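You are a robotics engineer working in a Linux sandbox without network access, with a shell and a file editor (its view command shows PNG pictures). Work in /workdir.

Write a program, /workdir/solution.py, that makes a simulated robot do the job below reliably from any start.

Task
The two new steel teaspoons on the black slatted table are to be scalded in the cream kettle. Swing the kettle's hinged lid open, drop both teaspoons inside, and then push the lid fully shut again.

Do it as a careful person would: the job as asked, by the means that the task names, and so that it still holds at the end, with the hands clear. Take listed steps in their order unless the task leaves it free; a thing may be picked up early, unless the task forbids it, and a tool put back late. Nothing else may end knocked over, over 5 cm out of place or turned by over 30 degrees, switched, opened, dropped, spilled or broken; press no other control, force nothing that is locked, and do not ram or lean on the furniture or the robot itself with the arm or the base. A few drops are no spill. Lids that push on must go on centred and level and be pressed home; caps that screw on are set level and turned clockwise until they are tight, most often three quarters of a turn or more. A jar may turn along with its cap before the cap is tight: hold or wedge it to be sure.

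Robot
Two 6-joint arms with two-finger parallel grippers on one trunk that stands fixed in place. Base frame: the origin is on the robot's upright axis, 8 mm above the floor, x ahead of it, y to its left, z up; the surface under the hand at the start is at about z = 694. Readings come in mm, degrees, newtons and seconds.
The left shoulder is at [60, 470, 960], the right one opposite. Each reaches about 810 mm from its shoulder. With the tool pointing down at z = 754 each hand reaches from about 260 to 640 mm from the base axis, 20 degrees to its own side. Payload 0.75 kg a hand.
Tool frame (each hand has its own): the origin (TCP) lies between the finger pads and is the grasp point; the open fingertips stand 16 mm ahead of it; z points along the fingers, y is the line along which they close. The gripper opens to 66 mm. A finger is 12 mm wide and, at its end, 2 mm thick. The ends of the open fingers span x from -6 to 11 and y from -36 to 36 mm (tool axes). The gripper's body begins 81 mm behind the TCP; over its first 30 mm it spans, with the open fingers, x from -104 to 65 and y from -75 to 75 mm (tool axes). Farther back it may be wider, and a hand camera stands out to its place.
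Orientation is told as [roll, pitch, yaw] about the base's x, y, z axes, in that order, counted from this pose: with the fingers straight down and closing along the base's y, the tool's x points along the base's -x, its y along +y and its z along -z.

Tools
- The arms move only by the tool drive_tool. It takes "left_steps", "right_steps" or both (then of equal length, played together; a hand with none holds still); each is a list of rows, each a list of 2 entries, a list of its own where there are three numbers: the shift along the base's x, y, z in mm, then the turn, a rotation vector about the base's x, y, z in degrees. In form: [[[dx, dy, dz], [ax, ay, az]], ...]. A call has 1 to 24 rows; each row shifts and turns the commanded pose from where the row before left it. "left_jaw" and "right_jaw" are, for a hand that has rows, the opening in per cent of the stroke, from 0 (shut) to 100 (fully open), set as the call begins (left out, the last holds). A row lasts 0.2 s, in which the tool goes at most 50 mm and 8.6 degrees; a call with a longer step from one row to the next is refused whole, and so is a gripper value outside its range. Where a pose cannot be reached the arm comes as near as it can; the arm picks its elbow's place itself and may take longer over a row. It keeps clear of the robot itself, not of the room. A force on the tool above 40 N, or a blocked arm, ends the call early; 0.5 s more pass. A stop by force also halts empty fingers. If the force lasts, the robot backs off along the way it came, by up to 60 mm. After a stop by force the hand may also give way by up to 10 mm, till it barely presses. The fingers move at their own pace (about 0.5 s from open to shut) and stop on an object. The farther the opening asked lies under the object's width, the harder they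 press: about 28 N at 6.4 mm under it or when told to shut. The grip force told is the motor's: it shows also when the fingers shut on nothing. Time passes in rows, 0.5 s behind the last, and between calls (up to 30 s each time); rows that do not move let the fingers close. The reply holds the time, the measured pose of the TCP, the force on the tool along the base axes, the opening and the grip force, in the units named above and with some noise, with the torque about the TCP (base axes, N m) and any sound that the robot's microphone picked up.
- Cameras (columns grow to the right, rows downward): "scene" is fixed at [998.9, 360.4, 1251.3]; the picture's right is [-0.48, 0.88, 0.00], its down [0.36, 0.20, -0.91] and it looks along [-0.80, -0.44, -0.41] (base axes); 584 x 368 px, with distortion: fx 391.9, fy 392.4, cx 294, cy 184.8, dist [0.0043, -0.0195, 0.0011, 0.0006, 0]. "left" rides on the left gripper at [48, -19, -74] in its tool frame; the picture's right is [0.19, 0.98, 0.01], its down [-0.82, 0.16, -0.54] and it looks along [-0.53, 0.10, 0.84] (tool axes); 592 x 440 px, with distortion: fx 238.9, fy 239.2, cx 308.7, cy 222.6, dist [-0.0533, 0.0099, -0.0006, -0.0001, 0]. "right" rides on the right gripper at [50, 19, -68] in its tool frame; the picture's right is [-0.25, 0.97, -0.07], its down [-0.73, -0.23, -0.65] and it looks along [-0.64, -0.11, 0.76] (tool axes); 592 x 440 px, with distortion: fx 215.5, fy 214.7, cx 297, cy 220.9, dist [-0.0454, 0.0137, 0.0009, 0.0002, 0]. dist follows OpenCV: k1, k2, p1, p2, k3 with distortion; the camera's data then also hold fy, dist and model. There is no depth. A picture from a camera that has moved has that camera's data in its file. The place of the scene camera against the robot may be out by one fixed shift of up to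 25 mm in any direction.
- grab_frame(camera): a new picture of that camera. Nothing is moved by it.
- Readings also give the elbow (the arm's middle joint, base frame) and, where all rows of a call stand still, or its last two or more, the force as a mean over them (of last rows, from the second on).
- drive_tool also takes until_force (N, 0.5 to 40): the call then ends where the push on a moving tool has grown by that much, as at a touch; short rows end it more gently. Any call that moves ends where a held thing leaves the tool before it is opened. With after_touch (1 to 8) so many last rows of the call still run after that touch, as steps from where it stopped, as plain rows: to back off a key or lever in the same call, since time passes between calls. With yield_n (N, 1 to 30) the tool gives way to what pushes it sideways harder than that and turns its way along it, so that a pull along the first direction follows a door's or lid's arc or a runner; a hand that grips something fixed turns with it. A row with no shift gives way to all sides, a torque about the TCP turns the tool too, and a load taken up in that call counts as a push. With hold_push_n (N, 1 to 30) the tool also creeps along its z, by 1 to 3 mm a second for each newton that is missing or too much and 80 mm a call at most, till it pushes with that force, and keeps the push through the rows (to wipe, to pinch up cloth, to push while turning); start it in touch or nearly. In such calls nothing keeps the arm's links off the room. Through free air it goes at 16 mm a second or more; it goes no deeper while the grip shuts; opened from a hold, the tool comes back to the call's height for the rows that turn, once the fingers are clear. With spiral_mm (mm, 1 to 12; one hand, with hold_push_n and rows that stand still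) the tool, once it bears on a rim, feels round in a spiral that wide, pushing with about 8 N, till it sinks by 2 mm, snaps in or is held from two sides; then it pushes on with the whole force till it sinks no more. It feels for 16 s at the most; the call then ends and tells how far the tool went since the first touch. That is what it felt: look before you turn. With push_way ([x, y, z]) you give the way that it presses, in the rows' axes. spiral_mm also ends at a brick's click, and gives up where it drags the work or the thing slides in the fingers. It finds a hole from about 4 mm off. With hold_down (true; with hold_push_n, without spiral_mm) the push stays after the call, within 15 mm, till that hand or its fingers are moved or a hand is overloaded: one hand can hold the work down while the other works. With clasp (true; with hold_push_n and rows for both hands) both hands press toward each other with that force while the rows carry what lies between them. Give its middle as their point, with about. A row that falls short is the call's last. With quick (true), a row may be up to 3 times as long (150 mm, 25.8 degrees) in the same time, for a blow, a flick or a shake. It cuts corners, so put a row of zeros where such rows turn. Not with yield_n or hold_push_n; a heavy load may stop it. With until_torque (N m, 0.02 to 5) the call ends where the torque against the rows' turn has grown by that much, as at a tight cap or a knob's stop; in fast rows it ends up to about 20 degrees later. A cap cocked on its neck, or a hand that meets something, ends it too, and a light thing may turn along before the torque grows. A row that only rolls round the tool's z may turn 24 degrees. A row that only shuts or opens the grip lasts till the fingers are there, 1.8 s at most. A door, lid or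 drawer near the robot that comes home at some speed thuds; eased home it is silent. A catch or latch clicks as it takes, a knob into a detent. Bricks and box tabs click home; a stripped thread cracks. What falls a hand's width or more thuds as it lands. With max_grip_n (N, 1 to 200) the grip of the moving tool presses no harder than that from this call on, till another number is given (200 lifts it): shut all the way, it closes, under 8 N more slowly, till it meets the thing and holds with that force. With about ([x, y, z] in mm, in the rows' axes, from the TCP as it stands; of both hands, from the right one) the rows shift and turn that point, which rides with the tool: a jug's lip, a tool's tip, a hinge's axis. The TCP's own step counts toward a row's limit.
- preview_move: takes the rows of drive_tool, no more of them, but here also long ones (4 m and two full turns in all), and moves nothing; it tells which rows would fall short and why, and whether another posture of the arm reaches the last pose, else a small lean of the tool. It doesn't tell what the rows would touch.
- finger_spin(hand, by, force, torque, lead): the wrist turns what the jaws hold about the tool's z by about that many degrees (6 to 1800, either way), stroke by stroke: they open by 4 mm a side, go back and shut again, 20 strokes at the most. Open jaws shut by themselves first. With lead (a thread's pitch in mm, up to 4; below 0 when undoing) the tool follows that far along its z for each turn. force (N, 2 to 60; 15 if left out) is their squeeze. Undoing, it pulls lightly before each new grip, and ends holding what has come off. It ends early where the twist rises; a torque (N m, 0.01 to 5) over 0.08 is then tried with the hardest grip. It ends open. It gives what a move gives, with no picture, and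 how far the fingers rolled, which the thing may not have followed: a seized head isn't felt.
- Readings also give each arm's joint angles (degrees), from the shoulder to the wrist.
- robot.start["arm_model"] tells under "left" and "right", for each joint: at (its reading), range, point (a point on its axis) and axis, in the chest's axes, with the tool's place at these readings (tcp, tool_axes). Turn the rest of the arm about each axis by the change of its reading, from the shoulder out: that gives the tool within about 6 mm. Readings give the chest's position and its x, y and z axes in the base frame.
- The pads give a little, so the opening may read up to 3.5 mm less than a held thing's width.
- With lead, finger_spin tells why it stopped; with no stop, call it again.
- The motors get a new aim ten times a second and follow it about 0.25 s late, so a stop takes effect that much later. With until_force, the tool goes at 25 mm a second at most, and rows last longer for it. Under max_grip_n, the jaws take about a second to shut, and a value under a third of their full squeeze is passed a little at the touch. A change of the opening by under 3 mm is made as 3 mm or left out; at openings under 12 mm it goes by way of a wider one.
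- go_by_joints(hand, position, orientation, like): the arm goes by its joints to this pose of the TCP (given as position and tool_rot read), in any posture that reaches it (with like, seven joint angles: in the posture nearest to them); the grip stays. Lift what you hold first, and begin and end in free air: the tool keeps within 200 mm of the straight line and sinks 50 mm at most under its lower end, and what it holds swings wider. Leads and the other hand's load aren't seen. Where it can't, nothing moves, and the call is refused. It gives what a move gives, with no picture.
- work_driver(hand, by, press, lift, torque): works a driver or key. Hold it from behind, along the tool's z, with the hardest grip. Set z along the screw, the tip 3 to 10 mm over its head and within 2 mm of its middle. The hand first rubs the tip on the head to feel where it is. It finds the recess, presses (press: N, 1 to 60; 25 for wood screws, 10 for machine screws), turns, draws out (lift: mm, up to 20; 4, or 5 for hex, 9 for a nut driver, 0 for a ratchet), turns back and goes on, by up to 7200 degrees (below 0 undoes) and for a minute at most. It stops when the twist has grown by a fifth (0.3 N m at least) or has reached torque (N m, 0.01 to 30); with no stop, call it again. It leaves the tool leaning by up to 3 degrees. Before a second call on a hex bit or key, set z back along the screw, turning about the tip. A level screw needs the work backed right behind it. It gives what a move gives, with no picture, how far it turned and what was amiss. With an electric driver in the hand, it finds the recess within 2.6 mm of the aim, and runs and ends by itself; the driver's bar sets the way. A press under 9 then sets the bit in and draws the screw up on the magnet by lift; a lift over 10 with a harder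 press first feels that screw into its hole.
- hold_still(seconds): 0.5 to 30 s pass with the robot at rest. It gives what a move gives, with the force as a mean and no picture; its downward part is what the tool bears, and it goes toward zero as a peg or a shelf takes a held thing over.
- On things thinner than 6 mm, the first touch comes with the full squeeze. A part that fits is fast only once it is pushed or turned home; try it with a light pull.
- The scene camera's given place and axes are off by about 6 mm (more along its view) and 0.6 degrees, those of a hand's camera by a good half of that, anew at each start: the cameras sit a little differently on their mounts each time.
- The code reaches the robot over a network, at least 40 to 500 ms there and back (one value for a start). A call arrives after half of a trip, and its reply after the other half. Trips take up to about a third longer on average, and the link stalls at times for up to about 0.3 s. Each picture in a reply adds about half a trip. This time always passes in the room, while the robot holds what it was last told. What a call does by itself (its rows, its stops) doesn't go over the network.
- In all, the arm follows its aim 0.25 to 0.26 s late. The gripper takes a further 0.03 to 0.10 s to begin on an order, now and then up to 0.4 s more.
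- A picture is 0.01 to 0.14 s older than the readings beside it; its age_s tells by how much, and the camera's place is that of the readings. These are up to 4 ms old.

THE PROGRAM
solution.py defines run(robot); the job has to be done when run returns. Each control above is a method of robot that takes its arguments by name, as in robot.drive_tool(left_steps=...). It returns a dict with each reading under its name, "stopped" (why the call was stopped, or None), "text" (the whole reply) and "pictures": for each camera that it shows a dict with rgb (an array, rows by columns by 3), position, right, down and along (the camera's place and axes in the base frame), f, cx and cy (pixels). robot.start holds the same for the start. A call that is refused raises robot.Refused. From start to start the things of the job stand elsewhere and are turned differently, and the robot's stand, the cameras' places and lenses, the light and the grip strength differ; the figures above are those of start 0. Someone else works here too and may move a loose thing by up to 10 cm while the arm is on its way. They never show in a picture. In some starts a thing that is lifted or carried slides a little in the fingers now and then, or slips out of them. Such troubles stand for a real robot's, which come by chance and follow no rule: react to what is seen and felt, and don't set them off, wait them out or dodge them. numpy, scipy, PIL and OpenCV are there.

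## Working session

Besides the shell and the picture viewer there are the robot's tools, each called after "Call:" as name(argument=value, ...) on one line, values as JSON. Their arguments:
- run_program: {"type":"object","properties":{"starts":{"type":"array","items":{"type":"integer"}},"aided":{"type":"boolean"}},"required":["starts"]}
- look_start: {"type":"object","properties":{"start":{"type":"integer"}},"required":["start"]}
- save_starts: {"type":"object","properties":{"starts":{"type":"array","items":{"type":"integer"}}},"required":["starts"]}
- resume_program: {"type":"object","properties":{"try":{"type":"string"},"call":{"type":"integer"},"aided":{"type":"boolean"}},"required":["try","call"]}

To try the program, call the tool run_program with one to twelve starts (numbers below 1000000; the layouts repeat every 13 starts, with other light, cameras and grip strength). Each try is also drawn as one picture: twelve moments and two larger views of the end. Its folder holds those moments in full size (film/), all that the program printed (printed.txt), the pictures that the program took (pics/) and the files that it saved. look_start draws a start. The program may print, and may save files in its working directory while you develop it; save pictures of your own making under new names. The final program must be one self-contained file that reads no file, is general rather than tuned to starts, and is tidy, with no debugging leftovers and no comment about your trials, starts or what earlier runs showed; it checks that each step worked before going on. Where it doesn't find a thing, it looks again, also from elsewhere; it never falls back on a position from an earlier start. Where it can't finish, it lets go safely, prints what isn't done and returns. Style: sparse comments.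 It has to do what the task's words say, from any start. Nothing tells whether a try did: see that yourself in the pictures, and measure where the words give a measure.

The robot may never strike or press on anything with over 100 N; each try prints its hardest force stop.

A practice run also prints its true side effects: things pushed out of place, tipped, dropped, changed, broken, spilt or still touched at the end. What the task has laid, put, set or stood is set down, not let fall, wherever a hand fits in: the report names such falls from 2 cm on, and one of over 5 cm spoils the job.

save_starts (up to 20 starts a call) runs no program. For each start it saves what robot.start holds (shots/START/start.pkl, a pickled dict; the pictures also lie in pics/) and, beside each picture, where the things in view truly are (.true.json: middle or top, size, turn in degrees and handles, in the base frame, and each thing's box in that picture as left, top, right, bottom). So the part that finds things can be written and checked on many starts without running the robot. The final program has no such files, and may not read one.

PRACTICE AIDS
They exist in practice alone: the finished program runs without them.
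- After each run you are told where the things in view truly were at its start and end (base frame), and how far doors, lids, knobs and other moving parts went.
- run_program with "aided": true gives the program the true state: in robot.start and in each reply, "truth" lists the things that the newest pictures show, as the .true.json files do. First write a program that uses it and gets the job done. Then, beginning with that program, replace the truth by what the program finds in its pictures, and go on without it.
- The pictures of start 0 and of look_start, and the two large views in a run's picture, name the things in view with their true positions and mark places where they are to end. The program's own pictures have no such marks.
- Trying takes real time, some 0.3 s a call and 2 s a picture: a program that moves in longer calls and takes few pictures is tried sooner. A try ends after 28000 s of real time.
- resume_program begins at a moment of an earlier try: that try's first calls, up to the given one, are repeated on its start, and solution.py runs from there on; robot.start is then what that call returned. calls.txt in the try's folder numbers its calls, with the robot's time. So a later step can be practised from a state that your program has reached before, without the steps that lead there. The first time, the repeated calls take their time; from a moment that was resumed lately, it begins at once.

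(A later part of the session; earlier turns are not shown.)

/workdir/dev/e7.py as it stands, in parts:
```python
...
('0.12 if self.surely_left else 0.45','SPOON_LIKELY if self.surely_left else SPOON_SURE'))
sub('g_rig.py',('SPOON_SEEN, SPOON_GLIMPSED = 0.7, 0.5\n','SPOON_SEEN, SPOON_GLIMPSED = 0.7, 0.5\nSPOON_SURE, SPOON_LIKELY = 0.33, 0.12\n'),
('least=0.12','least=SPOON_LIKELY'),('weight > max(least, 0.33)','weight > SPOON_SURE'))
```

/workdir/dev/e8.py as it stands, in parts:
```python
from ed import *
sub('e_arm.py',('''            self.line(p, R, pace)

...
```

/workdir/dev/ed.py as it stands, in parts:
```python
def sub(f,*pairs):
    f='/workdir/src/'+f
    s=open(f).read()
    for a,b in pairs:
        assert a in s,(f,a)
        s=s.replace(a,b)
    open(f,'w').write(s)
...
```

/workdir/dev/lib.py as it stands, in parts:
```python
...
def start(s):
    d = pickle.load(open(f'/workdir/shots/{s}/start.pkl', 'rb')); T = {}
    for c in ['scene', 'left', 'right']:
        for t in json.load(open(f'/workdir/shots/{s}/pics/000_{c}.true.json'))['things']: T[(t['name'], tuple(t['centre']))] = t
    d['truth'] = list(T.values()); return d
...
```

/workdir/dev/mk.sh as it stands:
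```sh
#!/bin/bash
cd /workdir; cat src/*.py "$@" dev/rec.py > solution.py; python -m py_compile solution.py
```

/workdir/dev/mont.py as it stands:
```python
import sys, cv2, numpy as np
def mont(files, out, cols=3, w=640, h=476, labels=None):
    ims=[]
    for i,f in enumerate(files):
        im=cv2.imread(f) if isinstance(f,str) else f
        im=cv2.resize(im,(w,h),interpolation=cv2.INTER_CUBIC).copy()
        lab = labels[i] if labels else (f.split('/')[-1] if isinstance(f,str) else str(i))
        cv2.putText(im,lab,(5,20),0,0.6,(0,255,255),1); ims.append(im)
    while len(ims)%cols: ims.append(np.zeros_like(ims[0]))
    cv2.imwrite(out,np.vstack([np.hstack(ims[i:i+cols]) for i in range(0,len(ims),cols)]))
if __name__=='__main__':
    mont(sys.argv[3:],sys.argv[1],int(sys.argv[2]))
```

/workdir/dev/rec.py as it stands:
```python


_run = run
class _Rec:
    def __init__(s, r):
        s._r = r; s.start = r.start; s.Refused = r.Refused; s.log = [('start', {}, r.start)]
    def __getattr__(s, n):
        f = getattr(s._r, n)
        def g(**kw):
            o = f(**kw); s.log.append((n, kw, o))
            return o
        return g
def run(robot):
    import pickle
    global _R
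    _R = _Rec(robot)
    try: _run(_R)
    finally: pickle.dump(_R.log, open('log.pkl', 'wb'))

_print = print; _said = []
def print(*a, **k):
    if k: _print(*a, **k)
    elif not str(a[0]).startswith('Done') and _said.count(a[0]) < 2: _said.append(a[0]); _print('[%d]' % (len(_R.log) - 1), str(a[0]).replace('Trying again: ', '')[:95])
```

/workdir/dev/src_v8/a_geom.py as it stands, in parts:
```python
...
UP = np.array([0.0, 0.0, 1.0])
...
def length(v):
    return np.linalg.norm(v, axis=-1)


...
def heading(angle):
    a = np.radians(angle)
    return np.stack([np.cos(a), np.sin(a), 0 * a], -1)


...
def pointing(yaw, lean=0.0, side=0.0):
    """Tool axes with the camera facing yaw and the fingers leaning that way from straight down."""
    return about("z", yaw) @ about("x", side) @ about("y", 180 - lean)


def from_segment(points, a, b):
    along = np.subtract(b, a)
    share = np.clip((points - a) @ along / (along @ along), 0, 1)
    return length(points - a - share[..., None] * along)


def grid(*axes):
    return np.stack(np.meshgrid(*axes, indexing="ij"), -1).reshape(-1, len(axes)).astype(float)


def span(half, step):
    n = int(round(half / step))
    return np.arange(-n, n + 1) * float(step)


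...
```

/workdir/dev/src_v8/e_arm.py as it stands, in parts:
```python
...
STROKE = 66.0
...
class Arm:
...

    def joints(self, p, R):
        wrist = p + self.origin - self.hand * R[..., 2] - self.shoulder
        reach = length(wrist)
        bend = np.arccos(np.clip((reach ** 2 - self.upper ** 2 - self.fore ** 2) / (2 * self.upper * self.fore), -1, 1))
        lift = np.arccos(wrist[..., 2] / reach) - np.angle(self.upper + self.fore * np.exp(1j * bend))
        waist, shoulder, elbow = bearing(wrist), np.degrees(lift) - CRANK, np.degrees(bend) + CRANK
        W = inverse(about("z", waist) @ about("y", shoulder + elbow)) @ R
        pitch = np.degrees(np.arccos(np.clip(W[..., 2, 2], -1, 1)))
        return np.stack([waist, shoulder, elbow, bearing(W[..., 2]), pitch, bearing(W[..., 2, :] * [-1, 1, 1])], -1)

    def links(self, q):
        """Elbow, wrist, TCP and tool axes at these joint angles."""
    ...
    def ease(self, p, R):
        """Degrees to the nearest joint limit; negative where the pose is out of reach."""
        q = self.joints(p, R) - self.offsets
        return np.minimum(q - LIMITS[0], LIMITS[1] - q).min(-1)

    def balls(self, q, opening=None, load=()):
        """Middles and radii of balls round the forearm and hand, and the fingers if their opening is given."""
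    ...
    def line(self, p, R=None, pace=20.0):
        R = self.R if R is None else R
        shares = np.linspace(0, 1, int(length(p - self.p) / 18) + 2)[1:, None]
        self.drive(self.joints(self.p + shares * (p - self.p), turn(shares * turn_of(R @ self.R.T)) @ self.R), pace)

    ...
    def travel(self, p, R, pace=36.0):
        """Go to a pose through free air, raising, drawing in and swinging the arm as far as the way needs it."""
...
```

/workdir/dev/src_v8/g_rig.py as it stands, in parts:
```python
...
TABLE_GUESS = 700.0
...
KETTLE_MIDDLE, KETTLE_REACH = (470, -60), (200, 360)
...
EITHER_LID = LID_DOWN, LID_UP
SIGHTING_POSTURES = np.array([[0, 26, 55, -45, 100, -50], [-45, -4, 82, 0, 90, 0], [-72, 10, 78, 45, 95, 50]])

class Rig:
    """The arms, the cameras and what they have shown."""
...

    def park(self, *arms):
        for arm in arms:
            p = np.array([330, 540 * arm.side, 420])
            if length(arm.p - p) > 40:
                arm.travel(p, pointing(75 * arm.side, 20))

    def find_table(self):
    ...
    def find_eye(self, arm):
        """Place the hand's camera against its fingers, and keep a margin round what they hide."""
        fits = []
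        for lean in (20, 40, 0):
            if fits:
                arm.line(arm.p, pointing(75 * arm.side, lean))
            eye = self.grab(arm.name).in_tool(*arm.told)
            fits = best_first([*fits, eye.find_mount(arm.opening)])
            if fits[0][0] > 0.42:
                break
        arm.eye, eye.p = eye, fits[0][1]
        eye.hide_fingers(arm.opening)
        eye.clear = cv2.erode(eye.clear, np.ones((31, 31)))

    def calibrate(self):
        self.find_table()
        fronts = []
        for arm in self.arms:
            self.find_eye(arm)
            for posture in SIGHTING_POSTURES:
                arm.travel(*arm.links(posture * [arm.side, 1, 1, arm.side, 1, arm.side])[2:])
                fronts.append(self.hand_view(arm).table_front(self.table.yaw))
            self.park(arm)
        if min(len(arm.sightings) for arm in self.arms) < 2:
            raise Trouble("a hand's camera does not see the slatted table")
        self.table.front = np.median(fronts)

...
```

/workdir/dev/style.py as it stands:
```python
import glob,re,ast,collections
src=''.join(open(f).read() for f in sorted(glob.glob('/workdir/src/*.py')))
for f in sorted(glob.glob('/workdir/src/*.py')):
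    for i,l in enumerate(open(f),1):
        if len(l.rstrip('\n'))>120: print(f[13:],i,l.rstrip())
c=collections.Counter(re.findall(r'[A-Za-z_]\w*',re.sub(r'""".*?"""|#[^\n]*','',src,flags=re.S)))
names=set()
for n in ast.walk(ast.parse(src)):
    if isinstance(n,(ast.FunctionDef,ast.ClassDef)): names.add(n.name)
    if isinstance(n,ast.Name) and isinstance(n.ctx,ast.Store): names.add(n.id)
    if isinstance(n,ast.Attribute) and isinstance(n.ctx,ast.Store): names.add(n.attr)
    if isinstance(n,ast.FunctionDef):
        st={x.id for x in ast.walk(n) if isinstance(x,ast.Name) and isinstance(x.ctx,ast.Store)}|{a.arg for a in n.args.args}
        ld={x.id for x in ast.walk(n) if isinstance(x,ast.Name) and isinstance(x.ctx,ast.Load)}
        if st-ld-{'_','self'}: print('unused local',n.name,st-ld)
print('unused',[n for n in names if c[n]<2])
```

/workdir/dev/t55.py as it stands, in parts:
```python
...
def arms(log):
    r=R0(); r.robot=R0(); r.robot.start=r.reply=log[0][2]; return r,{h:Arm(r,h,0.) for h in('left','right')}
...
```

```bash
cd /workdir/dev && cat lib.py | head -60; cat > t81.py <<'E'
import json,glob,numpy as np,os,re
P={}
for f in glob.glob('/workdir/shots/*/pics/000_scene.json')+glob.glob('/workdir/runs/*/pics/000_scene.json'):
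    m=re.search(r'shots/(\d+)|start(\d+)',f); s=int(m.group(1) or m.group(2))
    j=json.load(open(f)); P[s]=(np.array(j['position']),np.array(j['along']))
print(len(P))
import pickle; pickle.dump(P,open('cams.pkl','wb'))
for s,(p,a) in sorted(P.items(),key=lambda kv:np.arctan2(kv[1][0][1],kv[1][0][0]-420)):
    print(s,p.round().astype(int),end=' | ')
E
python t81.py
```

```text
from copy import copy
import glob, pickle, json, sys, os
sys.path.insert(0,'/workdir/dev')
from mont import mont
exec(''.join(open(f).read() for f in sorted(glob.glob('/workdir/src/*.py'))))
np.set_printoptions(suppress=True,linewidth=220,precision=2)
def tool_R(rpy): return Rotation.from_euler('xyz', rpy, degrees=True).as_matrix() @ pointing(0)
def named(T, n): return [t for t in T if t['name'] == n]
def start(s):
    d = pickle.load(open(f'/workdir/shots/{s}/start.pkl', 'rb')); T = {}
    for c in ['scene', 'left', 'right']:
        for t in json.load(open(f'/workdir/shots/{s}/pics/000_{c}.true.json'))['things']: T[(t['name'], tuple(t['centre']))] = t
    d['truth'] = list(T.values()); return d
def frames(run):
    log=pickle.load(open(f'/workdir/runs/{run}/log.pkl','rb')); last=None; out=[]; shift={}
    for i,(n,kw,o) in enumerate(log):
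        if 'left_position' in o: last=o
        if n=='grab_frame':
            h=kw['camera']; f=dict(i=i,cam=h,pic=o['pictures'][h],st=last,truth=o.get('truth'),truth0=log[0][2].get('truth'),run=run,cal=False)
            if h!='scene':
                f['p'],f['R'],f['w']=np.array(last[h+'_position']),tool_R(last[h+'_tool_rot']),last[h+'_gripper_width']
                if h not in shift:
                    if f['w']>60: shift[h]=View(f['pic']).finger_shift(f['p'],f['R'],f['w'])[0]
                    continue
                f['shift']=shift[h]
            out.append(f)
    return out
_Y={}
def slatyaw(run):
    if run not in _Y:
        v=View(pickle.load(open(f'/workdir/runs/{run}/log.pkl','rb'))[0][2]['pictures']['scene']); v.level(v.p.copy(),717,50); _Y[run]=v.slat_yaw
    return _Y[run]
def view(f,z=702,doubt=35):
    v=View(f['pic'])
    if f['cam']=='scene': ok=v.level(v.p.copy(),z+15,50)
    else:
        v.p=v.p-f['R']@f['shift']; v.hide_fingers(f['p'],f['R'],f['w']); ok=v.level(f['p'],z,doubt,slatyaw(f['run']))
    return v if ok else None
def show(v,scale=1,g=.6):
    im=(255*(v.rgb/255.)**g).astype(np.uint8)[:,:,::-1].copy()
    return cv2.resize(im,None,fx=scale,fy=scale,interpolation=cv2.INTER_CUBIC)
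def dots(im,v,P,scale=1,col=(0,0,255),r=12):
    for u in (v.project(np.asarray(P,float).reshape(-1,3))+.5)*scale-.5:
        if np.abs(u).max()<5000: cv2.circle(im,(int(u[0]*16),int(u[1]*16)),r,col,-1,cv2.LINE_AA,4)

def tkettle(T):
    l=named(T,'kettle lid')
    if not l: return None
    l=l[0]; return np.array([l['centre'][0],l['centre'][1],bearing(np.array(l['axis']))-90])
def loadviews(n='views5.pkl'):
    V=[]
    for d in pickle.load(open(n,'rb')):
        v=View.__new__(View); v.__dict__=d; V.append(v)
    return V

def kept(run):
    """Views as the program used them."""
    log=pickle.load(open(f'/workdir/runs/{run}/log.pkl','rb')); out=[]
    for kind,i,p,R,clear,a in pickle.load(open(f'/workdir/runs/{run}/views.pkl','rb')):
        if log[i][0]!='grab_frame': continue
254
1071 [ 116 -649 1142] | 28 [ 111 -766 1280] | 1042 [ 107 -805 1165] | 56 [ 228 -806 1194] | 1058 [ 282 -656 1205] | 1030 [ 291 -715 1143] | 1005 [ 327 -786 1277] | 87 [ 802 -607 1102] | 1028 [ 987 -812 1365] | 102 [ 880 -597 1251] | 1011 [ 850 -558 1202] | 1052 [ 875 -571 1161] | 1054 [ 819 -499 1287] | 1001 [1141 -786 1156] | 101 [ 939 -477 1196] | 1384 [ 966 -501 1215] | 149 [ 996 -514 1097] | 1007 [ 978 -487 1223] | 131 [ 918 -416 1228] | 143 [1236 -634 1131] | 1003 [1060 -488 1157] | 1358 [1041 -472 1079] | 1076 [ 957 -404 1284] | 1423 [1065 -477 1181] | 35 [ 952 -391 1196] | 117 [1227 -588 1260] | 80 [1078 -476 1222] | 68 [1520 -770 1232] | 116 [ 998 -402 1154] | 46 [ 925 -346 1091] | 67 [1089 -456 1115] | 130 [1276 -533 1145] | 1075 [ 963 -331 1250] | 133 [1208 -473 1348] | 1 [ 968 -314 1260] | 107 [ 995 -323 1130] | 139 [ 996 -324 1107] | 22 [ 955 -296 1274] | 29 [1269 -446 1196] | 42 [1256 -425 1264] | 123 [1078 -329 1187] | 1462 [1128 -346 1133] | 1553 [1055 -302 1264] | 1068 [1135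 -329 1160] | 40 [1037 -239 1136] | 120 [1307 -331 1140] | 134 [1150 -265 1111] | 106 [1139 -252 1211] | 113 [1037 -214 1101] | 1514 [1113 -236 1157] | 1306 [1143 -232 1124] | 61 [1010 -173 1207] | 201 [1172 -203 1117] | 38 [1068 -154 1182] | 16 [1316 -176 1129] | 132 [1257 -163 1143] | 112 [1372 -179 1295] | 1345 [1151 -128 1107] | 93 [1188 -122 1103] | 1501 [1138 -114 1118] | 94 [1289 -137 1242] | 1332 [1119 -110 1194] | 129 [1089 -102 1096] | 19 [1438 -153 1332] | 90 [1092  -93 1095] | 1056 [1086  -88 1104] | 32 [1227  -99 1125] | 118 [1084  -80 1093] | 12 [1054  -72 1243] | 1013 [1047  -65 1270] | 1029 [1169  -70 1196] | 1488 [1128  -66 1180] | 126 [1382  -86 1205] | 1023 [1030  -53 1181] | 1072 [1126  -61 1182] | 137 [ 986  -22 1269] | 1065 [1057  -16 1223] | 69 [1155  -15 1237] | 125 [1360   -8 1269] | 4 [1161   -6 1213] | 146 [1300    5 1111] | 1039 [1082    6 1140] | 1010 [1037   13 1140] | 54 [1528   49 1158] | 204 [1005   27 1253] | 51 [1420   66 1223] | 1014 [1294   64 1165] | 200 [1247   68 1238] | 1046 [1095   56 1250] | 1527 [1408   87 1395] | 104 [1243   79 1330] | 34 [1195   84 1131] | 1019 [1200   96 1343] | 110 [1104   84 1216] | 7 [1042   78 1088] | 103 [1059   86 1192] | 1017 [1596  159 1274] | 1066 [1239  123 1294] | 10 [1100  108 1252] | 50 [1518  190 1185] | 81 [1502  200 1498] | 1449 [1240  155 1152] | 1053 [1407  188 1340] | 1015 [1082  127 1091] | 1025 [1168  163 1166] | 30 [1484  236 1258] | 23 [1138  161 1096] | 128 [1122  159 1305] | 141 [1172  171 1163] | 1009 [1182  174 1147] | 3 [1200  179 1289] | 140 [1104  167 1228] | 2 [1238  208 1245] | 13 [1216  204 1266] | 66 [1037  163 1242] | 95 [1494  285 1160] | 1027 [1102  188 1110] | 63 [1024  175 1190] | 1371 [1096  202 1100] | 84 [1235  251 1119] | 124 [ 980  174 1269] | 1050 [1080  205 1268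] | 6 [1073  210 1212] | 25 [1029  196 1190] | 64 [1050  204 1098] | 39 [1195  260 1251] | 33 [1027  226 1073] | 41 [1120  261 1075] | 1069 [1175  290 1196] | 97 [1042  246 1220] | 1073 [1015  241 1120] | 65 [1197  316 1099] | 70 [1143  297 1243] | 211 [1019  270 1259] | 85 [ 983  255 1227] | 9 [ 982  257 1090] | 71 [1058  293 1103] | 1060 [ 978  257 1228] | 76 [1120  322 1213] | 1047 [1002  271 1146] | 15 [1088  313 1108] | 121 [1098  332 1158] | 45 [1008  296 1243] | 75 [1069  357 1147] | 1061 [1381  539 1345] | 1043 [1112  390 1169] | 74 [ 917  281 1246] | 1002 [1013  345 1114] | 105 [ 964  322 1282] | 26 [1107  413 1200] | 144 [1011  357 1098] | 0 [ 999  360 1251] | 1016 [1000  362 1272] | 1319 [ 977  350 1248] | 109 [1068  408 1237] | 1021 [ 960  340 1209] | 1051 [1076  423 1231] | 52 [1271  555 1366] | 145 [1117  454 1313] | 1436 [1276  567 1222] | 1074 [1090  448 1096] | 1397 [ 976  387 1168] | 1067 [ 960  383 1233] | 147 [1016  436 1222] | 1055 [1010  436 1090] | 151 [1073  488 1326] | 1026 [ 942  390 1162] | 205 [ 990  436 1271] | 1475 [ 932  394 1258] | 14 [ 924  420 1262] | 122 [ 944  455 1201] | 55 [1009  517 1117] | 83 [ 964  480 1080] | 1012 [1031  548 1137] | 1078 [ 904  445 1153] | 78 [ 923  472 1269] | 88 [ 953  503 1239] | 1024 [1189  734 1371] | 127 [ 960  528 1192] | 89 [ 847  419 1202] | 27 [ 906  478 1201] | 1040 [ 952  526 1081] | 142 [ 859  443 1252] | 150 [1121  716 1319] | 1033 [ 898  490 1130] | 148 [ 926  521 1314] | 1070 [1195  801 1173] | 1077 [ 960  572 1288] | 79 [ 891  521 1154] | 36 [ 927  564 1182] | 24 [ 836  464 1108] | 1044 [ 934  580 1094] | 115 [ 949  610 1229] | 1063 [ 891  557 1280] | 114 [ 912  586 1184] | 135 [ 870  560 1203] | 119 [1182  985 1247] | 62 [ 886  611 1181] | 91 [ 890  625 1129] | 1018 [ 870  602 1217] | 1064 [ 893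  635 1303] | 17 [ 868  604 1203] | 210 [ 965  742 1095] | 203 [ 914  678 1112] | 207 [ 810  544 1136] | 1034 [ 828  583 1104] | 1008 [ 821  587 1113] | 1059 [ 780  545 1224] | 77 [ 783  553 1173] | 111 [ 784  577 1242] | 1022 [ 856  693 1178] | 47 [ 853  698 1099] | 72 [ 793  603 1150] | 21 [ 857  710 1122] | 138 [ 988  929 1487] | 1031 [ 823  662 1127] | 1049 [ 873  790 1400] | 20 [ 762  601 1233] | 31 [ 793  669 1088] | 108 [ 767  642 1293] | 86 [ 964 1017 1226] | 206 [ 814  762 1127] | 44 [ 744  678 1177] | 5 [ 731  672 1237] | 1048 [ 900 1039 1289] | 92 [ 837  923 1423] | 53 [ 704  693 1105] | 82 [ 691  704 1228] | 8 [ 809 1045 1379] | 1038 [ 714  824 1139] | 208 [ 675  718 1177] | 37 [ 704  806 1228] | 1006 [ 668  723 1137] | 73 [ 671  789 1111] | 1410 [ 665  823 1298] | 1020 [ 605  633 1208] | 1057 [ 731 1077 1228] | 11 [ 637  832 1188] | 49 [ 608  788 1165] | 1062 [ 712 1346 1335] | 209 [ 569  733 1188] | 100 [ 534  603 1250] | 1041 [ 556  752 1142] | 1037 [ 546  790 1234] | 43 [ 538  758 1226] | 1004 [ 527  793 1105] | 1035 [ 517  787 1189] | 1000 [ 469  692 1206] | 202 [ 323  770 1240] | 1540 [ 301  672 1172] | 18 [ 180 1154 1221] | 1032 [ 193  782 1244] | 1036 [ 162  671 1096] | 1045 [-224  526 1337] | 
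```

```bash
cd /workdir/dev && cat > t82.py <<'E'
from lib import *
P=pickle.load(open('cams.pkl','rb'))
class Rb: pass
rb=Rb(); rb.start=start(0); rig=Rig(rb)
cells=grid([330,400,470,540,610],[-350,-260,-170,-80,10,60],[0,100,200,300])
def hidden(arm,p,R,cam):
    m,r=arm.balls(arm.joints(p,R),STROKE)
    cam=cam-700*UP
    return np.mean([(from_segment(m,cam,c)<r).any() for c in cells]), (length(m-cam)-r).min()
C=[(330,540,420,75,20),(330,540,560,75,50),(480,540,400,75,20),(500,600,420,60,40),(300,480,560,40,50),(330,700,420,75,20)]
for c in C:
    print(c,[round(float(a.ease(np.array([c[0],c[1]*a.side,c[2]],float),pointing(c[3]*a.side,c[4]))),1) for a in rig.arms], rig.arms[0].joints(np.array(c[:3],float),pointing(*c[3:])))
for s,(p,a) in sorted(P.items(),key=lambda kv:np.arctan2(kv[1][0][1],kv[1][0][0]-420)):
    arm=rig.arms[int(p[1]<0)]
    h=[hidden(arm,np.array([c[0],c[1]*arm.side,c[2]],float),pointing(c[3]*arm.side,c[4]),p) for c in C]
    if h[0][0]>0: print(s,p.round(),' '.join('%.2f/%4.0f'%x for x in h))
E
python t82.py
```

```text
(330, 540, 420, 75, 20) [29.2, 29.2] [  0.91 -19.53 100.87  19.23  92.79 -72.15]
(330, 540, 560, 75, 50) [13.9, 13.9] [-18.64 -16.83  82.4   53.53 108.07 -72.89]
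(480, 540, 400, 75, 20) [29.9, 29.9] [  0.57   8.89  73.33  19.25  92.07 -72.76]
(500, 600, 420, 60, 40) [41.4, 41.4] [  2.87   3.33  83.41  34.53  72.26 -61.69]
(300, 480, 560, 40, 50) [23.8, 23.8] [-35.71 -32.69  94.04  48.59  98.18 -59.22]
(330, 700, 420, 75, 20) [38.9, 38.9] [ 33.02 -10.48  92.44  13.32  83.09 -41.85]
28 [ 111. -766. 1280.] 0.16/ 258 0.00/ 268 0.00/ 279 0.00/ 265 0.00/ 242 0.01/ 172
56 [ 228. -806. 1194.] 0.07/ 227 0.00/ 261 0.01/ 301 0.00/ 275 0.00/ 300 0.43/  97
1058 [ 282. -656. 1205.] 0.29/  74 0.00/ 106 0.00/ 154 0.00/ 142 0.00/ 147 0.95/   0
1030 [ 291. -715. 1143.] 0.03/ 146 0.00/ 188 0.00/ 201 0.00/ 167 0.00/ 226 1.00/  -1
1005 [ 327. -786. 1277.] 0.18/ 179 0.00/ 229 0.11/ 239 0.06/ 223 0.00/ 275 1.00/  29
202 [ 323.  770. 1240.] 0.29/ 162 0.00/ 212 0.03/ 225 0.00/ 199 0.00/ 258 1.00/   6
1540 [ 301.  672. 1172.] 0.07/  94 0.00/ 136 0.00/ 162 0.00/ 133 0.00/ 175 0.46/   5
18 [ 180. 1154. 1221.] 0.04/ 566 0.00/ 606 0.00/ 622 0.00/ 595 0.00/ 635 0.10/ 414
1032 [ 193.  782. 1244.] 0.34/ 221 0.00/ 245 0.00/ 275 0.00/ 268 0.00/ 272 0.03/ 108
```

```bash
cd /workdir/dev && cat > t83.py <<'E'
from lib import *
P=pickle.load(open('cams.pkl','rb'))
class Rb: pass
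rb=Rb(); rb.start=start(0); rig=Rig(rb)
cells=grid([330,470,610],[-350,-250,-150,-50,50],[0,100,200,300])
arm=rig.arms[0]
# cameras swung round the work's middle into the side sector
cams=[]
rng=np.random.default_rng(0)
for s,(p,a) in P.items():
    r=length(p[:2]-[420,0])
    for k in range(2):
        az=rng.uniform(75,125)*rng.choice([-1,1]); cams.append(np.r_[[420,0]+r*heading(az)[:2],p[2]])
def hidden(c,cam):
    arm=rig.arms[int(cam[1]<0)]
    m,r=arm.balls(arm.joints(np.array([c[0],c[1]*arm.side,c[2]],float),pointing(c[3]*arm.side,c[4])),STROKE)
    cam=cam-700*UP
    return np.mean([(from_segment(m,cam,c)<r).any() for c in cells])
C=[(330,540,420,75,20),(330,540,560,75,50),(330,540,540,75,45),(330,560,600,75,70),(330,600,600,60,70),(400,540,600,45,70),(300,480,560,40,50),(420,540,600,30,60)]
H=np.array([[hidden(c,cam) for cam in cams] for c in C])
for c,h in zip(C,H):
    b=np.minimum(h,H[0])
    print(c,round(float(arm.ease(np.array(c[:3],float),pointing(*c[3:]))),1),arm.joints(np.array(c[:3],float),pointing(*c[3:])),'own %.3f >.1: %.3f  with first: %.3f max %.2f'%(h.mean(),(h>.1).mean(),(b>.1).mean(),b.max()))
E
python t83.py
```

```text
(330, 540, 420, 75, 20) 29.2 [  0.91 -19.53 100.87  19.23  92.79 -72.15] own 0.075 >.1: 0.185  with first: 0.185 max 1.00
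(330, 540, 560, 75, 50) 13.9 [-18.64 -16.83  82.4   53.53 108.07 -72.89] own 0.001 >.1: 0.002  with first: 0.002 max 0.17
(330, 540, 540, 75, 45) 15.4 [-15.87 -17.48  84.46  47.56 106.64 -73.84] own 0.002 >.1: 0.008  with first: 0.008 max 0.22
(330, 560, 600, 75, 70) 18.5 [-22.39 -18.99  88.42  73.4  103.49 -72.72] own 0.000 >.1: 0.002  with first: 0.002 max 0.13
(330, 600, 600, 60, 70) 30.4 [-10.45 -29.62  96.42  63.67  81.13 -61.24] own 0.001 >.1: 0.004  with first: 0.004 max 0.13
(400, 540, 600, 45, 70) 36.9 [-16.82 -23.08  91.75  59.91  73.2  -59.06] own 0.000 >.1: 0.002  with first: 0.002 max 0.12
(300, 480, 560, 40, 50) 23.8 [-35.71 -32.69  94.04  48.59  98.18 -59.22] own 0.001 >.1: 0.002  with first: 0.002 max 0.15
(420, 540, 600, 30, 60) 38.4 [ -4.48 -21.56  83.94  32.35  66.38 -33.19] own 0.000 >.1: 0.000  with first: 0.000 max 0.07
```

View /workdir/runs/040_start211/film.png

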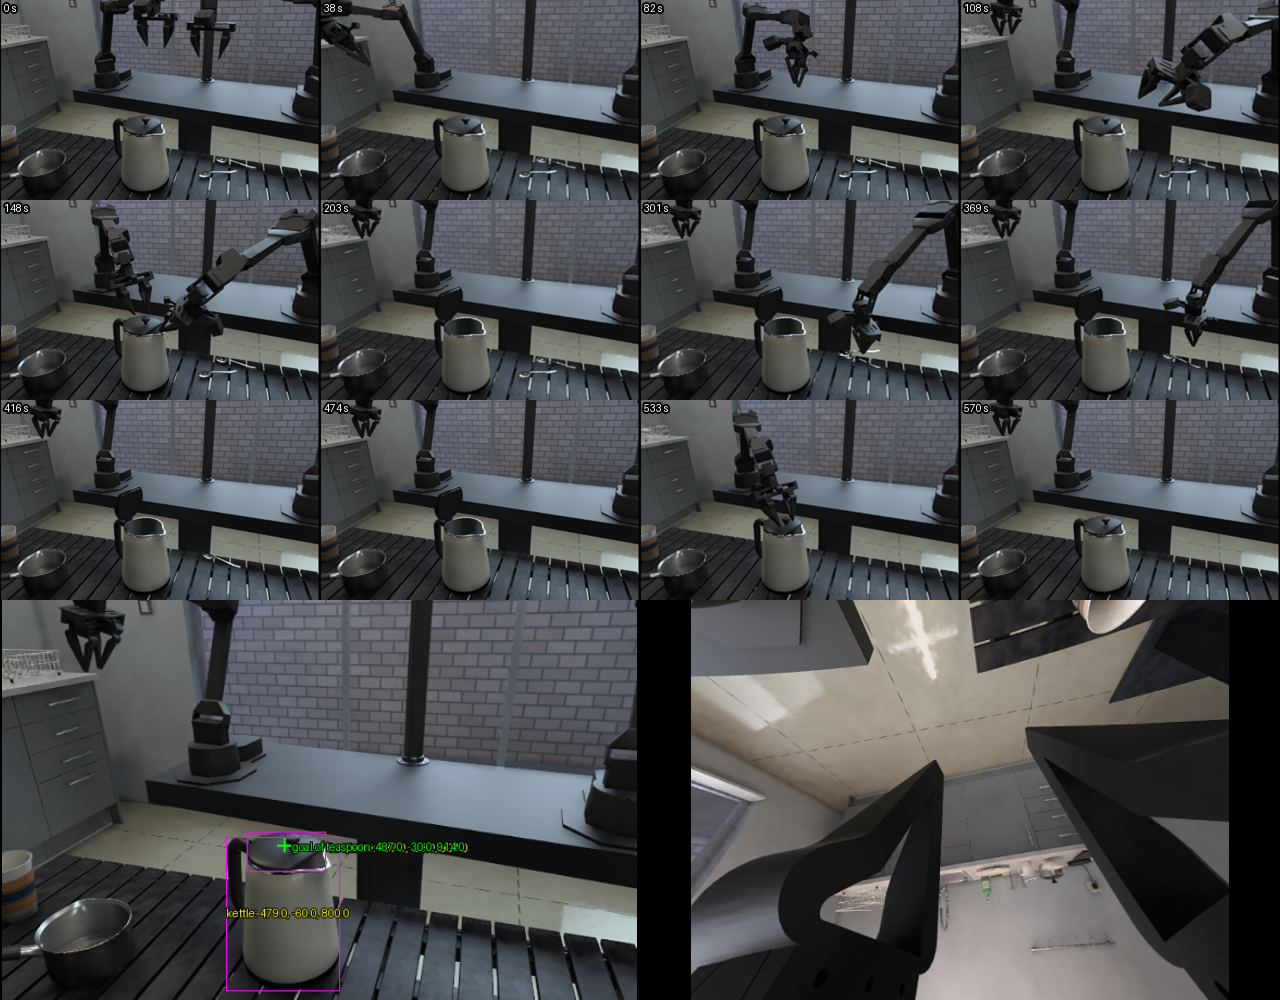

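```bash
cd /workdir/dev && cat ed.py && cat > e90.py <<'E'
from ed import *
sub('g_rig.py',
('''SIGHTING_POSTURES = np.array(''','''REST_POSTURES = np.array([[1, -20, 101, 19, 93, -72], [-4, -22, 84, 32, 66, -33]])
SIGHTING_POSTURES = np.array('''),
('''    def park(self, *arms):
        for arm in arms:
            p = np.array([330, 540 * arm.side, 420])
            if length(arm.p - p) > 40:
                arm.travel(p, pointing(75 * arm.side, 20))
''','''    def rest_pose(self, arm):
        """Where an idle arm hides least from the scene camera."""
        def hidden(q):
            middles, radii = arm.balls(q, STROKE)
            return sum((from_segment(middles + arm.origin, camera, spot) < radii + 10).any() for spot in spots)

        camera = np.array(self.robot.start["pictures"]["scene"]["position"])
        spots = [*KETTLE_MIDDLE, TABLE_GUESS] + grid(span(140, 140), [-300, -200, -100, 0, 100], [0, 150, 300])
        return arm.links(min(arm.mirrored(REST_POSTURES), key=hidden))[2:]

    def park(self, *arms):
        for arm in arms:
            p, R = self.rest_pose(arm)
            if length(arm.p - p) > 40:
                arm.travel(p, R)
'''),
('''            if fits:
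                arm.line(arm.p, pointing(75 * arm.side, lean))
''','''            arm.travel(np.array([330, 540 * arm.side, 420]), pointing(75 * arm.side, lean))
'''),
('''            for posture in SIGHTING_POSTURES:
                arm.travel(*arm.links(posture * [arm.side, 1, 1, arm.side, 1, arm.side])[2:])
''','''            for posture in arm.mirrored(SIGHTING_POSTURES):
                arm.travel(*arm.links(posture)[2:])
'''))
sub('e_arm.py',
('''    def joints(self, p, R):
''','''    def mirrored(self, postures):
        """Postures of the left arm as they are for this one."""
        return postures * [self.side, 1, 1, self.side, 1, self.side]

    def joints(self, p, R):
'''))
E
python e90.py; cat > t84.py <<'E'
from lib import *
P=pickle.load(open('cams.pkl','rb'))
class Rb: pass
rb=Rb(); rb.start=start(0); rig=Rig(rb)
import time; t=time.time()
for s,(p,a) in sorted(P.items()):
    rb.start['pictures']['scene']['position']=list(p)
    z=[rig.rest_pose(a)[0] for a in rig.arms]
    if max(z[0][2],z[1][2])>500 or s==0: print(s,p,z)
print((time.time()-t)/len(P))
E
python t84.py; cat dbg.py
```

```text
def sub(f,*pairs):
    f='/workdir/src/'+f
    s=open(f).read()
    for a,b in pairs:
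        assert a in s,(f,a)
        s=s.replace(a,b)
    open(f,'w').write(s)
def cut(f,a,b,new):
    f='/workdir/src/'+f
    s=open(f).read(); i=s.index(a); j=s.index(b,i) if b else len(s)
    open(f,'w').write(s[:i]+new+s[j:])
0 [ 998.9  360.4 1251.3] [array([327.58, 539.61, 421.2 ]), array([ 327.54, -539.62,  421.25])]
18 [ 180.5 1153.5 1220.7] [array([417.88, 541.89, 602.71]), array([ 327.54, -539.62,  421.25])]
28 [ 111.  -766.4 1280.4] [array([327.58, 539.61, 421.2 ]), array([ 417.85, -541.89,  602.75])]
56 [ 228.  -805.5 1193.8] [array([327.58, 539.61, 421.2 ]), array([ 417.85, -541.89,  602.75])]
202 [ 322.8  770.4 1240.5] [array([417.88, 541.89, 602.71]), array([ 327.54, -539.62,  421.25])]
1005 [ 327.2 -785.7 1277.4] [array([327.58, 539.61, 421.2 ]), array([ 417.85, -541.89,  602.75])]
1030 [ 290.8 -714.6 1142.8] [array([327.58, 539.61, 421.2 ]), array([ 417.85, -541.89,  602.75])]
1032 [ 193.3  782.5 1244.3] [array([417.88, 541.89, 602.71]), array([ 327.54, -539.62,  421.25])]
1042 [ 106.9 -805.  1164.7] [array([327.58, 539.61, 421.2 ]), array([ 417.85, -541.89,  602.75])]
1058 [ 282.3 -655.5 1205.2] [array([327.58, 539.61, 421.2 ]), array([ 417.85, -541.89,  602.75])]
1540 [ 300.9  672.3 1172. ] [array([417.88, 541.89, 602.71]), array([ 327.54, -539.62,  421.25])]
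0.0038715385076567885

np.set_printoptions(suppress=True, linewidth=220, precision=1)
_trace = open('trace.txt', 'w')
def _say(*a): print('[%d]' % (len(_R.log) - 1), *a, file=_trace, flush=True)
def _truth(name):
    o = _R.log[-1][2]
    return [t for t in o.get('truth') or [] if t['name'] == name]
def _s(x):
    if isinstance(x, Arm): return x.name
    if isinstance(x, Kettle): return 'K%s' % np.array([*x.p[:2], x.yaw, x.lid])
    if callable(x) or isinstance(x, (Rig, View)): return ''
    if isinstance(x, (tuple, list)): return '(' + ' '.join(_s(y) for y in x) + ')'
    if isinstance(x, float): return '%.2f' % x
    if isinstance(x, np.ndarray) and x.ndim > 1: return 'z%s' % (x[:, 2] * 10) if x.shape == (3, 3) else '..'
    return str(x)
def _wrap(cls, n, after=None):
    f = getattr(cls, n)
    def g(*a, **k):
        if not after: _say('>', n, *[_s(x) for x in a])
        r = f(*a, **k)
        if after: _say('  ', n, *[_s(x) for x in a[:1]], after(r, *a))
        return r
    setattr(cls, n, g)
for _n in 'slide_kettle open_lid reach_knob swing pick lay_down deliver shut_lid put_kettle_back stand_back'.split():
    if hasattr(Job, _n): _wrap(Job, _n)
_wrap(Job, 'survey', lambda r, j, *a: _s(j.spoons))
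_wrap(Job, 'unlatch', lambda r, j, a, *x: 'F %s' % a.read('wrist_force'))
_wrap(Job, 'pinch', lambda r, j, a, *x: a.opening)
_wrap(Arm, 'press', lambda r, a, *x: '%s F %s strained %.0f tip %s' % (r, a.read('wrist_force'), a.strained, a.p + a.R @ FINGERTIP))
_wrap(Arm, 'settle', lambda r, a, p, *x: 'off %s F %s w %.1f' % (a.p - p, a.read('wrist_force'), a.opening))
_wrap(Arm, 'learn', lambda r, a, axes, h: '%s %s %s res %s %.1f' % (a.offsets, a.mount_turn, a.origin, turn_of(a.camera(a.q, a.mount_turn)[1] @ axes.T), a.camera(a.q, a.mount_turn)[0][2] - h))
_wrap(Rig, 'align', lambda r, j, a, v: '%s %s' % (a.name, a.origin))
_drive = Arm.drive
_drives = []
def _d(a, path, pace):
    q0, l0 = a.q, a.lead.copy()
    _drive(a, path, pace)
    _drives.append((len(_R.log) - 1, a.name, pace, q0, l0, path[-1], a.q, a.links(path[-1])[2] - a.links(q0)[2], a.p - a.links(path[-1])[2], len(path), length((a.links(a.q)[1] - a.shoulder)[:2])))
    if pace == 5: _say('    drive', a.name, 'off', (a.p - a.links(path[-1])[2]) @ a.rig.kettle.R, 'dq', a.q - path[-1], 'lid', [t['now'] for t in _truth('kettle lid')], [t['tilt'] for t in _truth('kettle')])
Arm.drive = _d
_views = []
_fk, _fs = find_kettle, find_spoons
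def _keep(kind, view, *a):
    _views.append((kind, len(_R.log) - 1, view.p.copy(), view.R.copy(), np.packbits(view.clear > 0), a))
def find_kettle(view, *a):
    r = _fk(view, *a); t = _truth('kettle lid'); e = ''; _keep('kettle', view, *a)
    if t:
        yaw = bearing(np.array(t[0]['axis'])) - 90; c = np.array(t[0]['pivot']) - HINGE[0] * heading(yaw)
        e = 'err %s %.1f true lid %.1f' % (r[1][:2] - c[:2], wrap(r[1][2] - yaw), t[0]['now']) + ''.join(' TILT %s' % k['tilt'] for k in _truth('kettle') if k['tilt'])
    _say('    kettle', _R.log[-1][1].get('camera'), _s(r), e)
    return r
def find_spoons(view, *a):
    r = _fs(view, *a); _keep('spoons', view, *a)
    _say('    spoons', _R.log[-1][1].get('camera'), _s(r[:4]), [(t['centre'][:2], t['yaw']) for t in _truth('teaspoon')])
    return r
_run0 = run
def run(robot):
    import pickle
    try: _run0(robot)
    finally: pickle.dump(_views, open('views.pkl', 'wb')); pickle.dump(_drives, open('drives.pkl', 'wb'))
_wrap(Rig, 'calibrate', lambda r, j: 'yaw %.1f front %.0f scene %s' % (j.table.yaw, j.table.front, j.scene.p))
```

```bash
cd /workdir/dev && ./mk.sh dev/dbg.py && python style.py
```

```text
unused ['run']
```

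Call:
run_program(starts=[202,18,28,56,1005,1030,1032,1042,1058,1540,1036,1071], aided=true)

```text
start 202: the program ran to its end; ended at 463 s after 186 calls; force stops 0; side effects: none; picture: runs/041_start202/film.png
truly, at the start (base frame, mm): kettle lid middle [401.0, -64.0, 894.0], turned to -0.0 degrees (shut 0.0, open 82.0); teaspoon middle [297.0, 100.0, 702.0], turned -11.0 degrees; kettle middle [375.0, -54.0, 793.0], turned 160.0 degrees; teaspoon middle [419.0, 200.0, 702.0], turned -106.0 degrees; kettle switch middle [385.0, 45.0, 717.0], turned to -0.0 degrees (shut 0.0, open 14.0)
truly, at the end (base frame, mm): kettle lid middle [399.0, -67.0, 894.0], turned to -0.0 degrees (shut 0.0, open 82.0); kettle middle [373.0, -56.0, 793.0], turned 159.0 degrees; teaspoon middle [400.0, -55.0, 716.0], turned -3.0 degrees; paper cup middle [379.0, -671.0, 751.0], turned -67.0 degrees
truly, parts that move: kettle lid turns from 0 (shut) to 82 (open) degrees: -0 at the start, -0 to 81.9 on the way, -0 at the end; kettle switch turns from 0 (shut) to 14 (open) degrees: -0 at the start, -0 to -0 on the way, 0 at the end

start 18: the program ran to its end; ended at 418 s after 184 calls; force stops 0; side effects: none; picture: runs/041_start18/film.png
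truly, at the start (base frame, mm): kettle lid middle [488.0, -12.0, 892.0], turned to -0.0 degrees (shut 0.0, open 82.0); teaspoon middle [318.0, 114.0, 701.0], turned -79.0 degrees; kettle middle [488.0, -40.0, 791.0], turned -90.0 degrees; teaspoon middle [382.0, 246.0, 701.0], turned -74.0 degrees; kettle switch middle [391.0, -64.0, 716.0], turned to -0.0 degrees (shut 0.0, open 14.0)
truly, at the end (base frame, mm): kettle lid middle [488.0, -9.0, 892.0], turned to -0.0 degrees (shut 0.0, open 82.0); teaspoon middle [472.0, -32.0, 773.0], turned 67.0 degrees; kettle middle [488.0, -37.0, 791.0], turned -90.0 degrees; teaspoon middle [489.0, -2.0, 715.0], turned 118.0 degrees; paper cup middle [488.0, -570.0, 750.0], turned -87.0 degrees
truly, parts that move: kettle lid turns from 0 (shut) to 82 (open) degrees: -0 at the start, -0 to 82 on the way, -0 at the end; kettle switch turns from 0 (shut) to 14 (open) degrees: -0 at the start, -0 to -0 on the way, 0 at the end

start 28: the program ran to its end; ended at 686 s after 262 calls; force stops 0; side effects: none; picture: runs/041_start28/film.png
truly, at the start (base frame, mm): kettle lid middle [501.0, -285.0, 902.0], turned to -0.0 degrees (shut 0.0, open 82.0); teaspoon middle [417.0, -25.0, 711.0], turned 49.0 degrees; kettle middle [509.0, -258.0, 802.0], turned 75.0 degrees; teaspoon middle [414.0, 162.0, 711.0], turned -50.0 degrees
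truly, at the end (base frame, mm): kettle lid middle [499.0, -293.0, 902.0], turned to -0.0 degrees (shut 0.0, open 82.0); kettle middle [507.0, -267.0, 802.0], turned 74.0 degrees; teaspoon middle [494.0, -296.0, 725.0], turned 20.0 degrees
truly, parts that move: kettle lid turns from 0 (shut) to 82 (open) degrees: -0 at the start, -0 to 82 on the way, -0 at the end; kettle switch turns from 0 (shut) to 14 (open) degrees: -0 at the start, -0 to -0 on the way, 0 at the end
[177] the kettle or its lid is not as it was
[188] the kettle or its lid is not as it was

start 56: the program ran to its end; ended at 557 s after 228 calls; force stops 0; side effects: none; picture: runs/041_start56/film.png
truly, at the start (base frame, mm): kettle lid middle [496.0, -257.0, 897.0], turned to -0.0 degrees (shut 0.0, open 82.0); teaspoon middle [365.0, 91.0, 706.0], turned -18.0 degrees; kettle middle [493.0, -229.0, 797.0], turned 97.0 degrees; teaspoon middle [452.0, 241.0, 706.0], turned 119.0 degrees
truly, at the end (base frame, mm): kettle lid middle [490.0, -270.0, 897.0], turned to -0.0 degrees (shut 0.0, open 82.0); kettle middle [486.0, -242.0, 797.0], turned 98.0 degrees; teaspoon middle [501.0, -283.0, 720.0], turned -138.0 degrees
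truly, parts that move: kettle lid turns from 0 (shut) to 82 (open) degrees: -0 at the start, -0 to 82 on the way, -0 at the end; kettle switch turns from 0 (shut) to 14 (open) degrees: -0 at the start, -0 to -0 on the way, 0 at the end

start 1005: the program ran to its end; ended at 593 s after 228 calls; force stops 0; side effects: none; picture: runs/041_start1005/film.png
truly, at the start (base frame, mm): kettle lid middle [496.0, -257.0, 892.0], turned to -0.0 degrees (shut 0.0, open 82.0); teaspoon middle [365.0, 91.0, 701.0], turned -18.0 degrees; kettle middle [493.0, -229.0, 792.0], turned 97.0 degrees; teaspoon middle [452.0, 241.0, 701.0], turned 119.0 degrees
truly, at the end (base frame, mm): kettle lid middle [497.0, -264.0, 892.0], turned to -0.0 degrees (shut 0.0, open 82.0); teaspoon middle [494.0, -260.0, 718.0], turned 16.0 degrees; kettle middle [494.0, -236.0, 792.0], turned 96.0 degrees
truly, parts that move: kettle lid turns from 0 (shut) to 82 (open) degrees: -0 at the start, -0 to 81.9 on the way, -0 at the end; kettle switch turns from 0 (shut) to 14 (open) degrees: -0 at the start, -0 to -0 on the way, 0 at the end

start 1030: the program ran to its end; ended at 423 s after 181 calls; force stops 0; side effects: none; picture: runs/041_start1030/film.png
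truly, at the start (base frame, mm): kettle lid middle [485.0, -35.0, 900.0], turned to -0.0 degrees (shut 0.0, open 82.0); teaspoon middle [382.0, 188.0, 708.0], turned -56.0 degrees; kettle middle [478.0, -62.0, 799.0], turned -104.0 degrees; teaspoon middle [306.0, 234.0, 708.0], turned -86.0 degrees; kettle switch middle [378.0, -62.0, 723.0], turned to -0.0 degrees (shut 0.0, open 14.0)
truly, at the end (base frame, mm): kettle lid middle [482.0, -28.0, 900.0], turned to -0.0 degrees (shut 0.0, open 82.0); teaspoon middle [469.0, -28.0, 722.0], turned 104.0 degrees; kettle middle [475.0, -55.0, 799.0], turned -104.0 degrees; teaspoon middle [487.0, -26.0, 722.0], turned 94.0 degrees
truly, parts that move: kettle lid turns from 0 (shut) to 82 (open) degrees: -0 at the start, -0 to 82 on the way, -0 at the end; kettle switch turns from 0 (shut) to 14 (open) degrees: -0 at the start, -0 to -0 on the way, 0 at the end

start 1032: the program ran to its end; ended at 511 s after 195 calls; force stops 0; side effects: none; picture: runs/041_start1032/film.png
truly, at the start (base frame, mm): kettle lid middle [488.0, -12.0, 905.0], turned to -0.0 degrees (shut 0.0, open 82.0); teaspoon middle [318.0, 114.0, 713.0], turned -79.0 degrees; kettle middle [488.0, -40.0, 804.0], turned -90.0 degrees; teaspoon middle [382.0, 246.0, 713.0], turned -74.0 degrees; kettle switch middle [391.0, -64.0, 728.0], turned to -0.0 degrees (shut 0.0, open 14.0)
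truly, at the end (base frame, mm): kettle lid middle [493.0, -4.0, 905.0], turned to -0.0 degrees (shut 0.0, open 82.0); kettle middle [492.0, -32.0, 804.0], turned -89.0 degrees; teaspoon middle [514.0, 2.0, 745.0], turned 92.0 degrees; paper cup middle [488.0, -570.0, 762.0], turned -87.0 degrees
truly, parts that move: kettle lid turns from 0 (shut) to 82 (open) degrees: -0 at the start, -0 to 82 on the way, -0 at the end; kettle switch turns from 0 (shut) to 14 (open) degrees: -0 at the start, -0 to -0 on the way, 0 at the end
[133] stopped in row 11 (left hand): the held thing left the tool

start 1042: the program ran to its end; ended at 603 s after 242 calls; force stops 0; side effects: none; picture: runs/041_start1042/film.png
truly, at the start (base frame, mm): kettle lid middle [501.0, -285.0, 899.0], turned to -0.0 degrees (shut 0.0, open 82.0); teaspoon middle [417.0, -25.0, 708.0], turned 49.0 degrees; kettle middle [509.0, -258.0, 799.0], turned 75.0 degrees; teaspoon middle [414.0, 162.0, 708.0], turned -50.0 degrees
truly, at the end (base frame, mm): kettle lid middle [500.0, -287.0, 899.0], turned to -0.0 degrees (shut 0.0, open 82.0); kettle middle [509.0, -261.0, 799.0], turned 74.0 degrees; teaspoon middle [487.0, -284.0, 722.0], turned 55.0 degrees
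truly, parts that move: kettle lid turns from 0 (shut) to 82 (open) degrees: -0 at the start, -0 to 82 on the way, -0 at the end; kettle switch turns from 0 (shut) to 14 (open) degrees: -0 at the start, -0 to -0 on the way, 0 at the end
[131] stopped in row 4 (right hand): the held thing left the tool

start 1058: the program ran to its end; ended at 593 s after 219 calls; force stops 0; side effects: none; picture: runs/041_start1058/film.png
truly, at the start (base frame, mm): kettle lid middle [488.0, -12.0, 894.0], turned to -0.0 degrees (shut 0.0, open 82.0); teaspoon middle [318.0, 114.0, 702.0], turned -79.0 degrees; kettle middle [488.0, -40.0, 793.0], turned -90.0 degrees; teaspoon middle [382.0, 246.0, 702.0], turned -74.0 degrees; kettle switch middle [391.0, -64.0, 717.0], turned to -0.0 degrees (shut 0.0, open 14.0)
truly, at the end (base frame, mm): kettle lid middle [488.0, -7.0, 894.0], turned to -0.0 degrees (shut 0.0, open 82.0); teaspoon middle [469.0, -4.0, 765.0], turned 19.0 degrees; kettle middle [488.0, -35.0, 793.0], turned -89.0 degrees; teaspoon middle [508.0, 0.0, 716.0], turned 102.0 degrees
truly, parts that move: kettle lid turns from 0 (shut) to 82 (open) degrees: -0 at the start, -0 to 82 on the way, -0 at the end; kettle switch turns from 0 (shut) to 14 (open) degrees: -0 at the start, -0 to -0 on the way, 0 at the end
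[132] stopped in row 6 (left hand): the held thing left the tool
[153] stopped in row 6 (left hand): the held thing left the tool

start 1540: the program ran to its end; ended at 439 s after 185 calls; force stops 0; side effects: none; picture: runs/041_start1540/film.png
truly, at the start (base frame, mm): kettle lid middle [437.0, -203.0, 903.0], turned to -0.0 degrees (shut 0.0, open 82.0); teaspoon middle [435.0, -49.0, 712.0], turned -26.0 degrees; kettle middle [465.0, -210.0, 803.0], turned -13.0 degrees; teaspoon middle [437.0, 118.0, 712.0], turned -42.0 degrees
truly, at the end (base frame, mm): kettle lid middle [442.0, -202.0, 903.0], turned to -0.0 degrees (shut 0.0, open 82.0); kettle middle [469.0, -211.0, 803.0], turned -17.0 degrees; teaspoon middle [420.0, -205.0, 726.0], turned -79.0 degrees; paper cup middle [446.0, -738.0, 761.0], turned -118.0 degrees
truly, parts that move: kettle lid turns from 0 (shut) to 82 (open) degrees: -0 at the start, -0 to 81.9 on the way, -0 at the end; kettle switch turns from 0 (shut) to 14 (open) degrees: -0 at the start, -0 to -0 on the way, 0 at the end

start 1036: the program ran to its end; ended at 491 s after 199 calls; force stops 0; side effects: none; picture: runs/041_start1036/film.png
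truly, at the start (base frame, mm): kettle lid middle [354.0, -170.0, 893.0], turned to -0.0 degrees (shut 0.0, open 82.0); teaspoon middle [399.0, 3.0, 702.0], turned 18.0 degrees; kettle middle [380.0, -179.0, 793.0], turned -18.0 degrees; teaspoon middle [376.0, 108.0, 702.0], turned -37.0 degrees; kettle switch middle [374.0, -278.0, 717.0], turned to -0.0 degrees (shut 0.0, open 14.0)
truly, at the end (base frame, mm): kettle lid middle [354.0, -174.0, 893.0], turned to -0.0 degrees (shut 0.0, open 82.0); teaspoon middle [337.0, -188.0, 729.0], turned 133.0 degrees; kettle middle [382.0, -180.0, 793.0], turned -10.0 degrees; teaspoon middle [354.0, -181.0, 750.0], turned 147.0 degrees; paper cup middle [408.0, -679.0, 751.0], turned -45.0 degrees
truly, parts that move: kettle lid turns from 0 (shut) to 82 (open) degrees: -0 at the start, -0 to 82 on the way, -0 at the end; kettle switch turns from 0 (shut) to 14 (open) degrees: -0 at the start, -0 to -0 on the way, 0 at the end

start 1071: the program ran to its end; ended at 411 s after 178 calls; force stops 0; side effects: none; picture: runs/041_start1071/film.png
truly, at the start (base frame, mm): kettle lid middle [488.0, -12.0, 904.0], turned to -0.0 degrees (shut 0.0, open 82.0); teaspoon middle [318.0, 114.0, 712.0], turned -79.0 degrees; kettle middle [488.0, -40.0, 803.0], turned -90.0 degrees; teaspoon middle [382.0, 246.0, 712.0], turned -74.0 degrees; kettle switch middle [391.0, -64.0, 727.0], turned to -0.0 degrees (shut 0.0, open 14.0)
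truly, at the end (base frame, mm): kettle lid middle [487.0, -8.0, 904.0], turned to -0.0 degrees (shut 0.0, open 82.0); kettle middle [487.0, -36.0, 803.0], turned -89.0 degrees; teaspoon middle [500.0, 1.0, 732.0], turned -67.0 degrees; paper cup middle [488.0, -570.0, 761.0], turned -87.0 degrees
truly, parts that move: kettle lid turns from 0 (shut) to 82 (open) degrees: -0 at the start, -0 to 82 on the way, -0 at the end; kettle switch turns from 0 (shut) to 14 (open) degrees: -0 at the start, -0 to -0 on the way, 0 at the end
```

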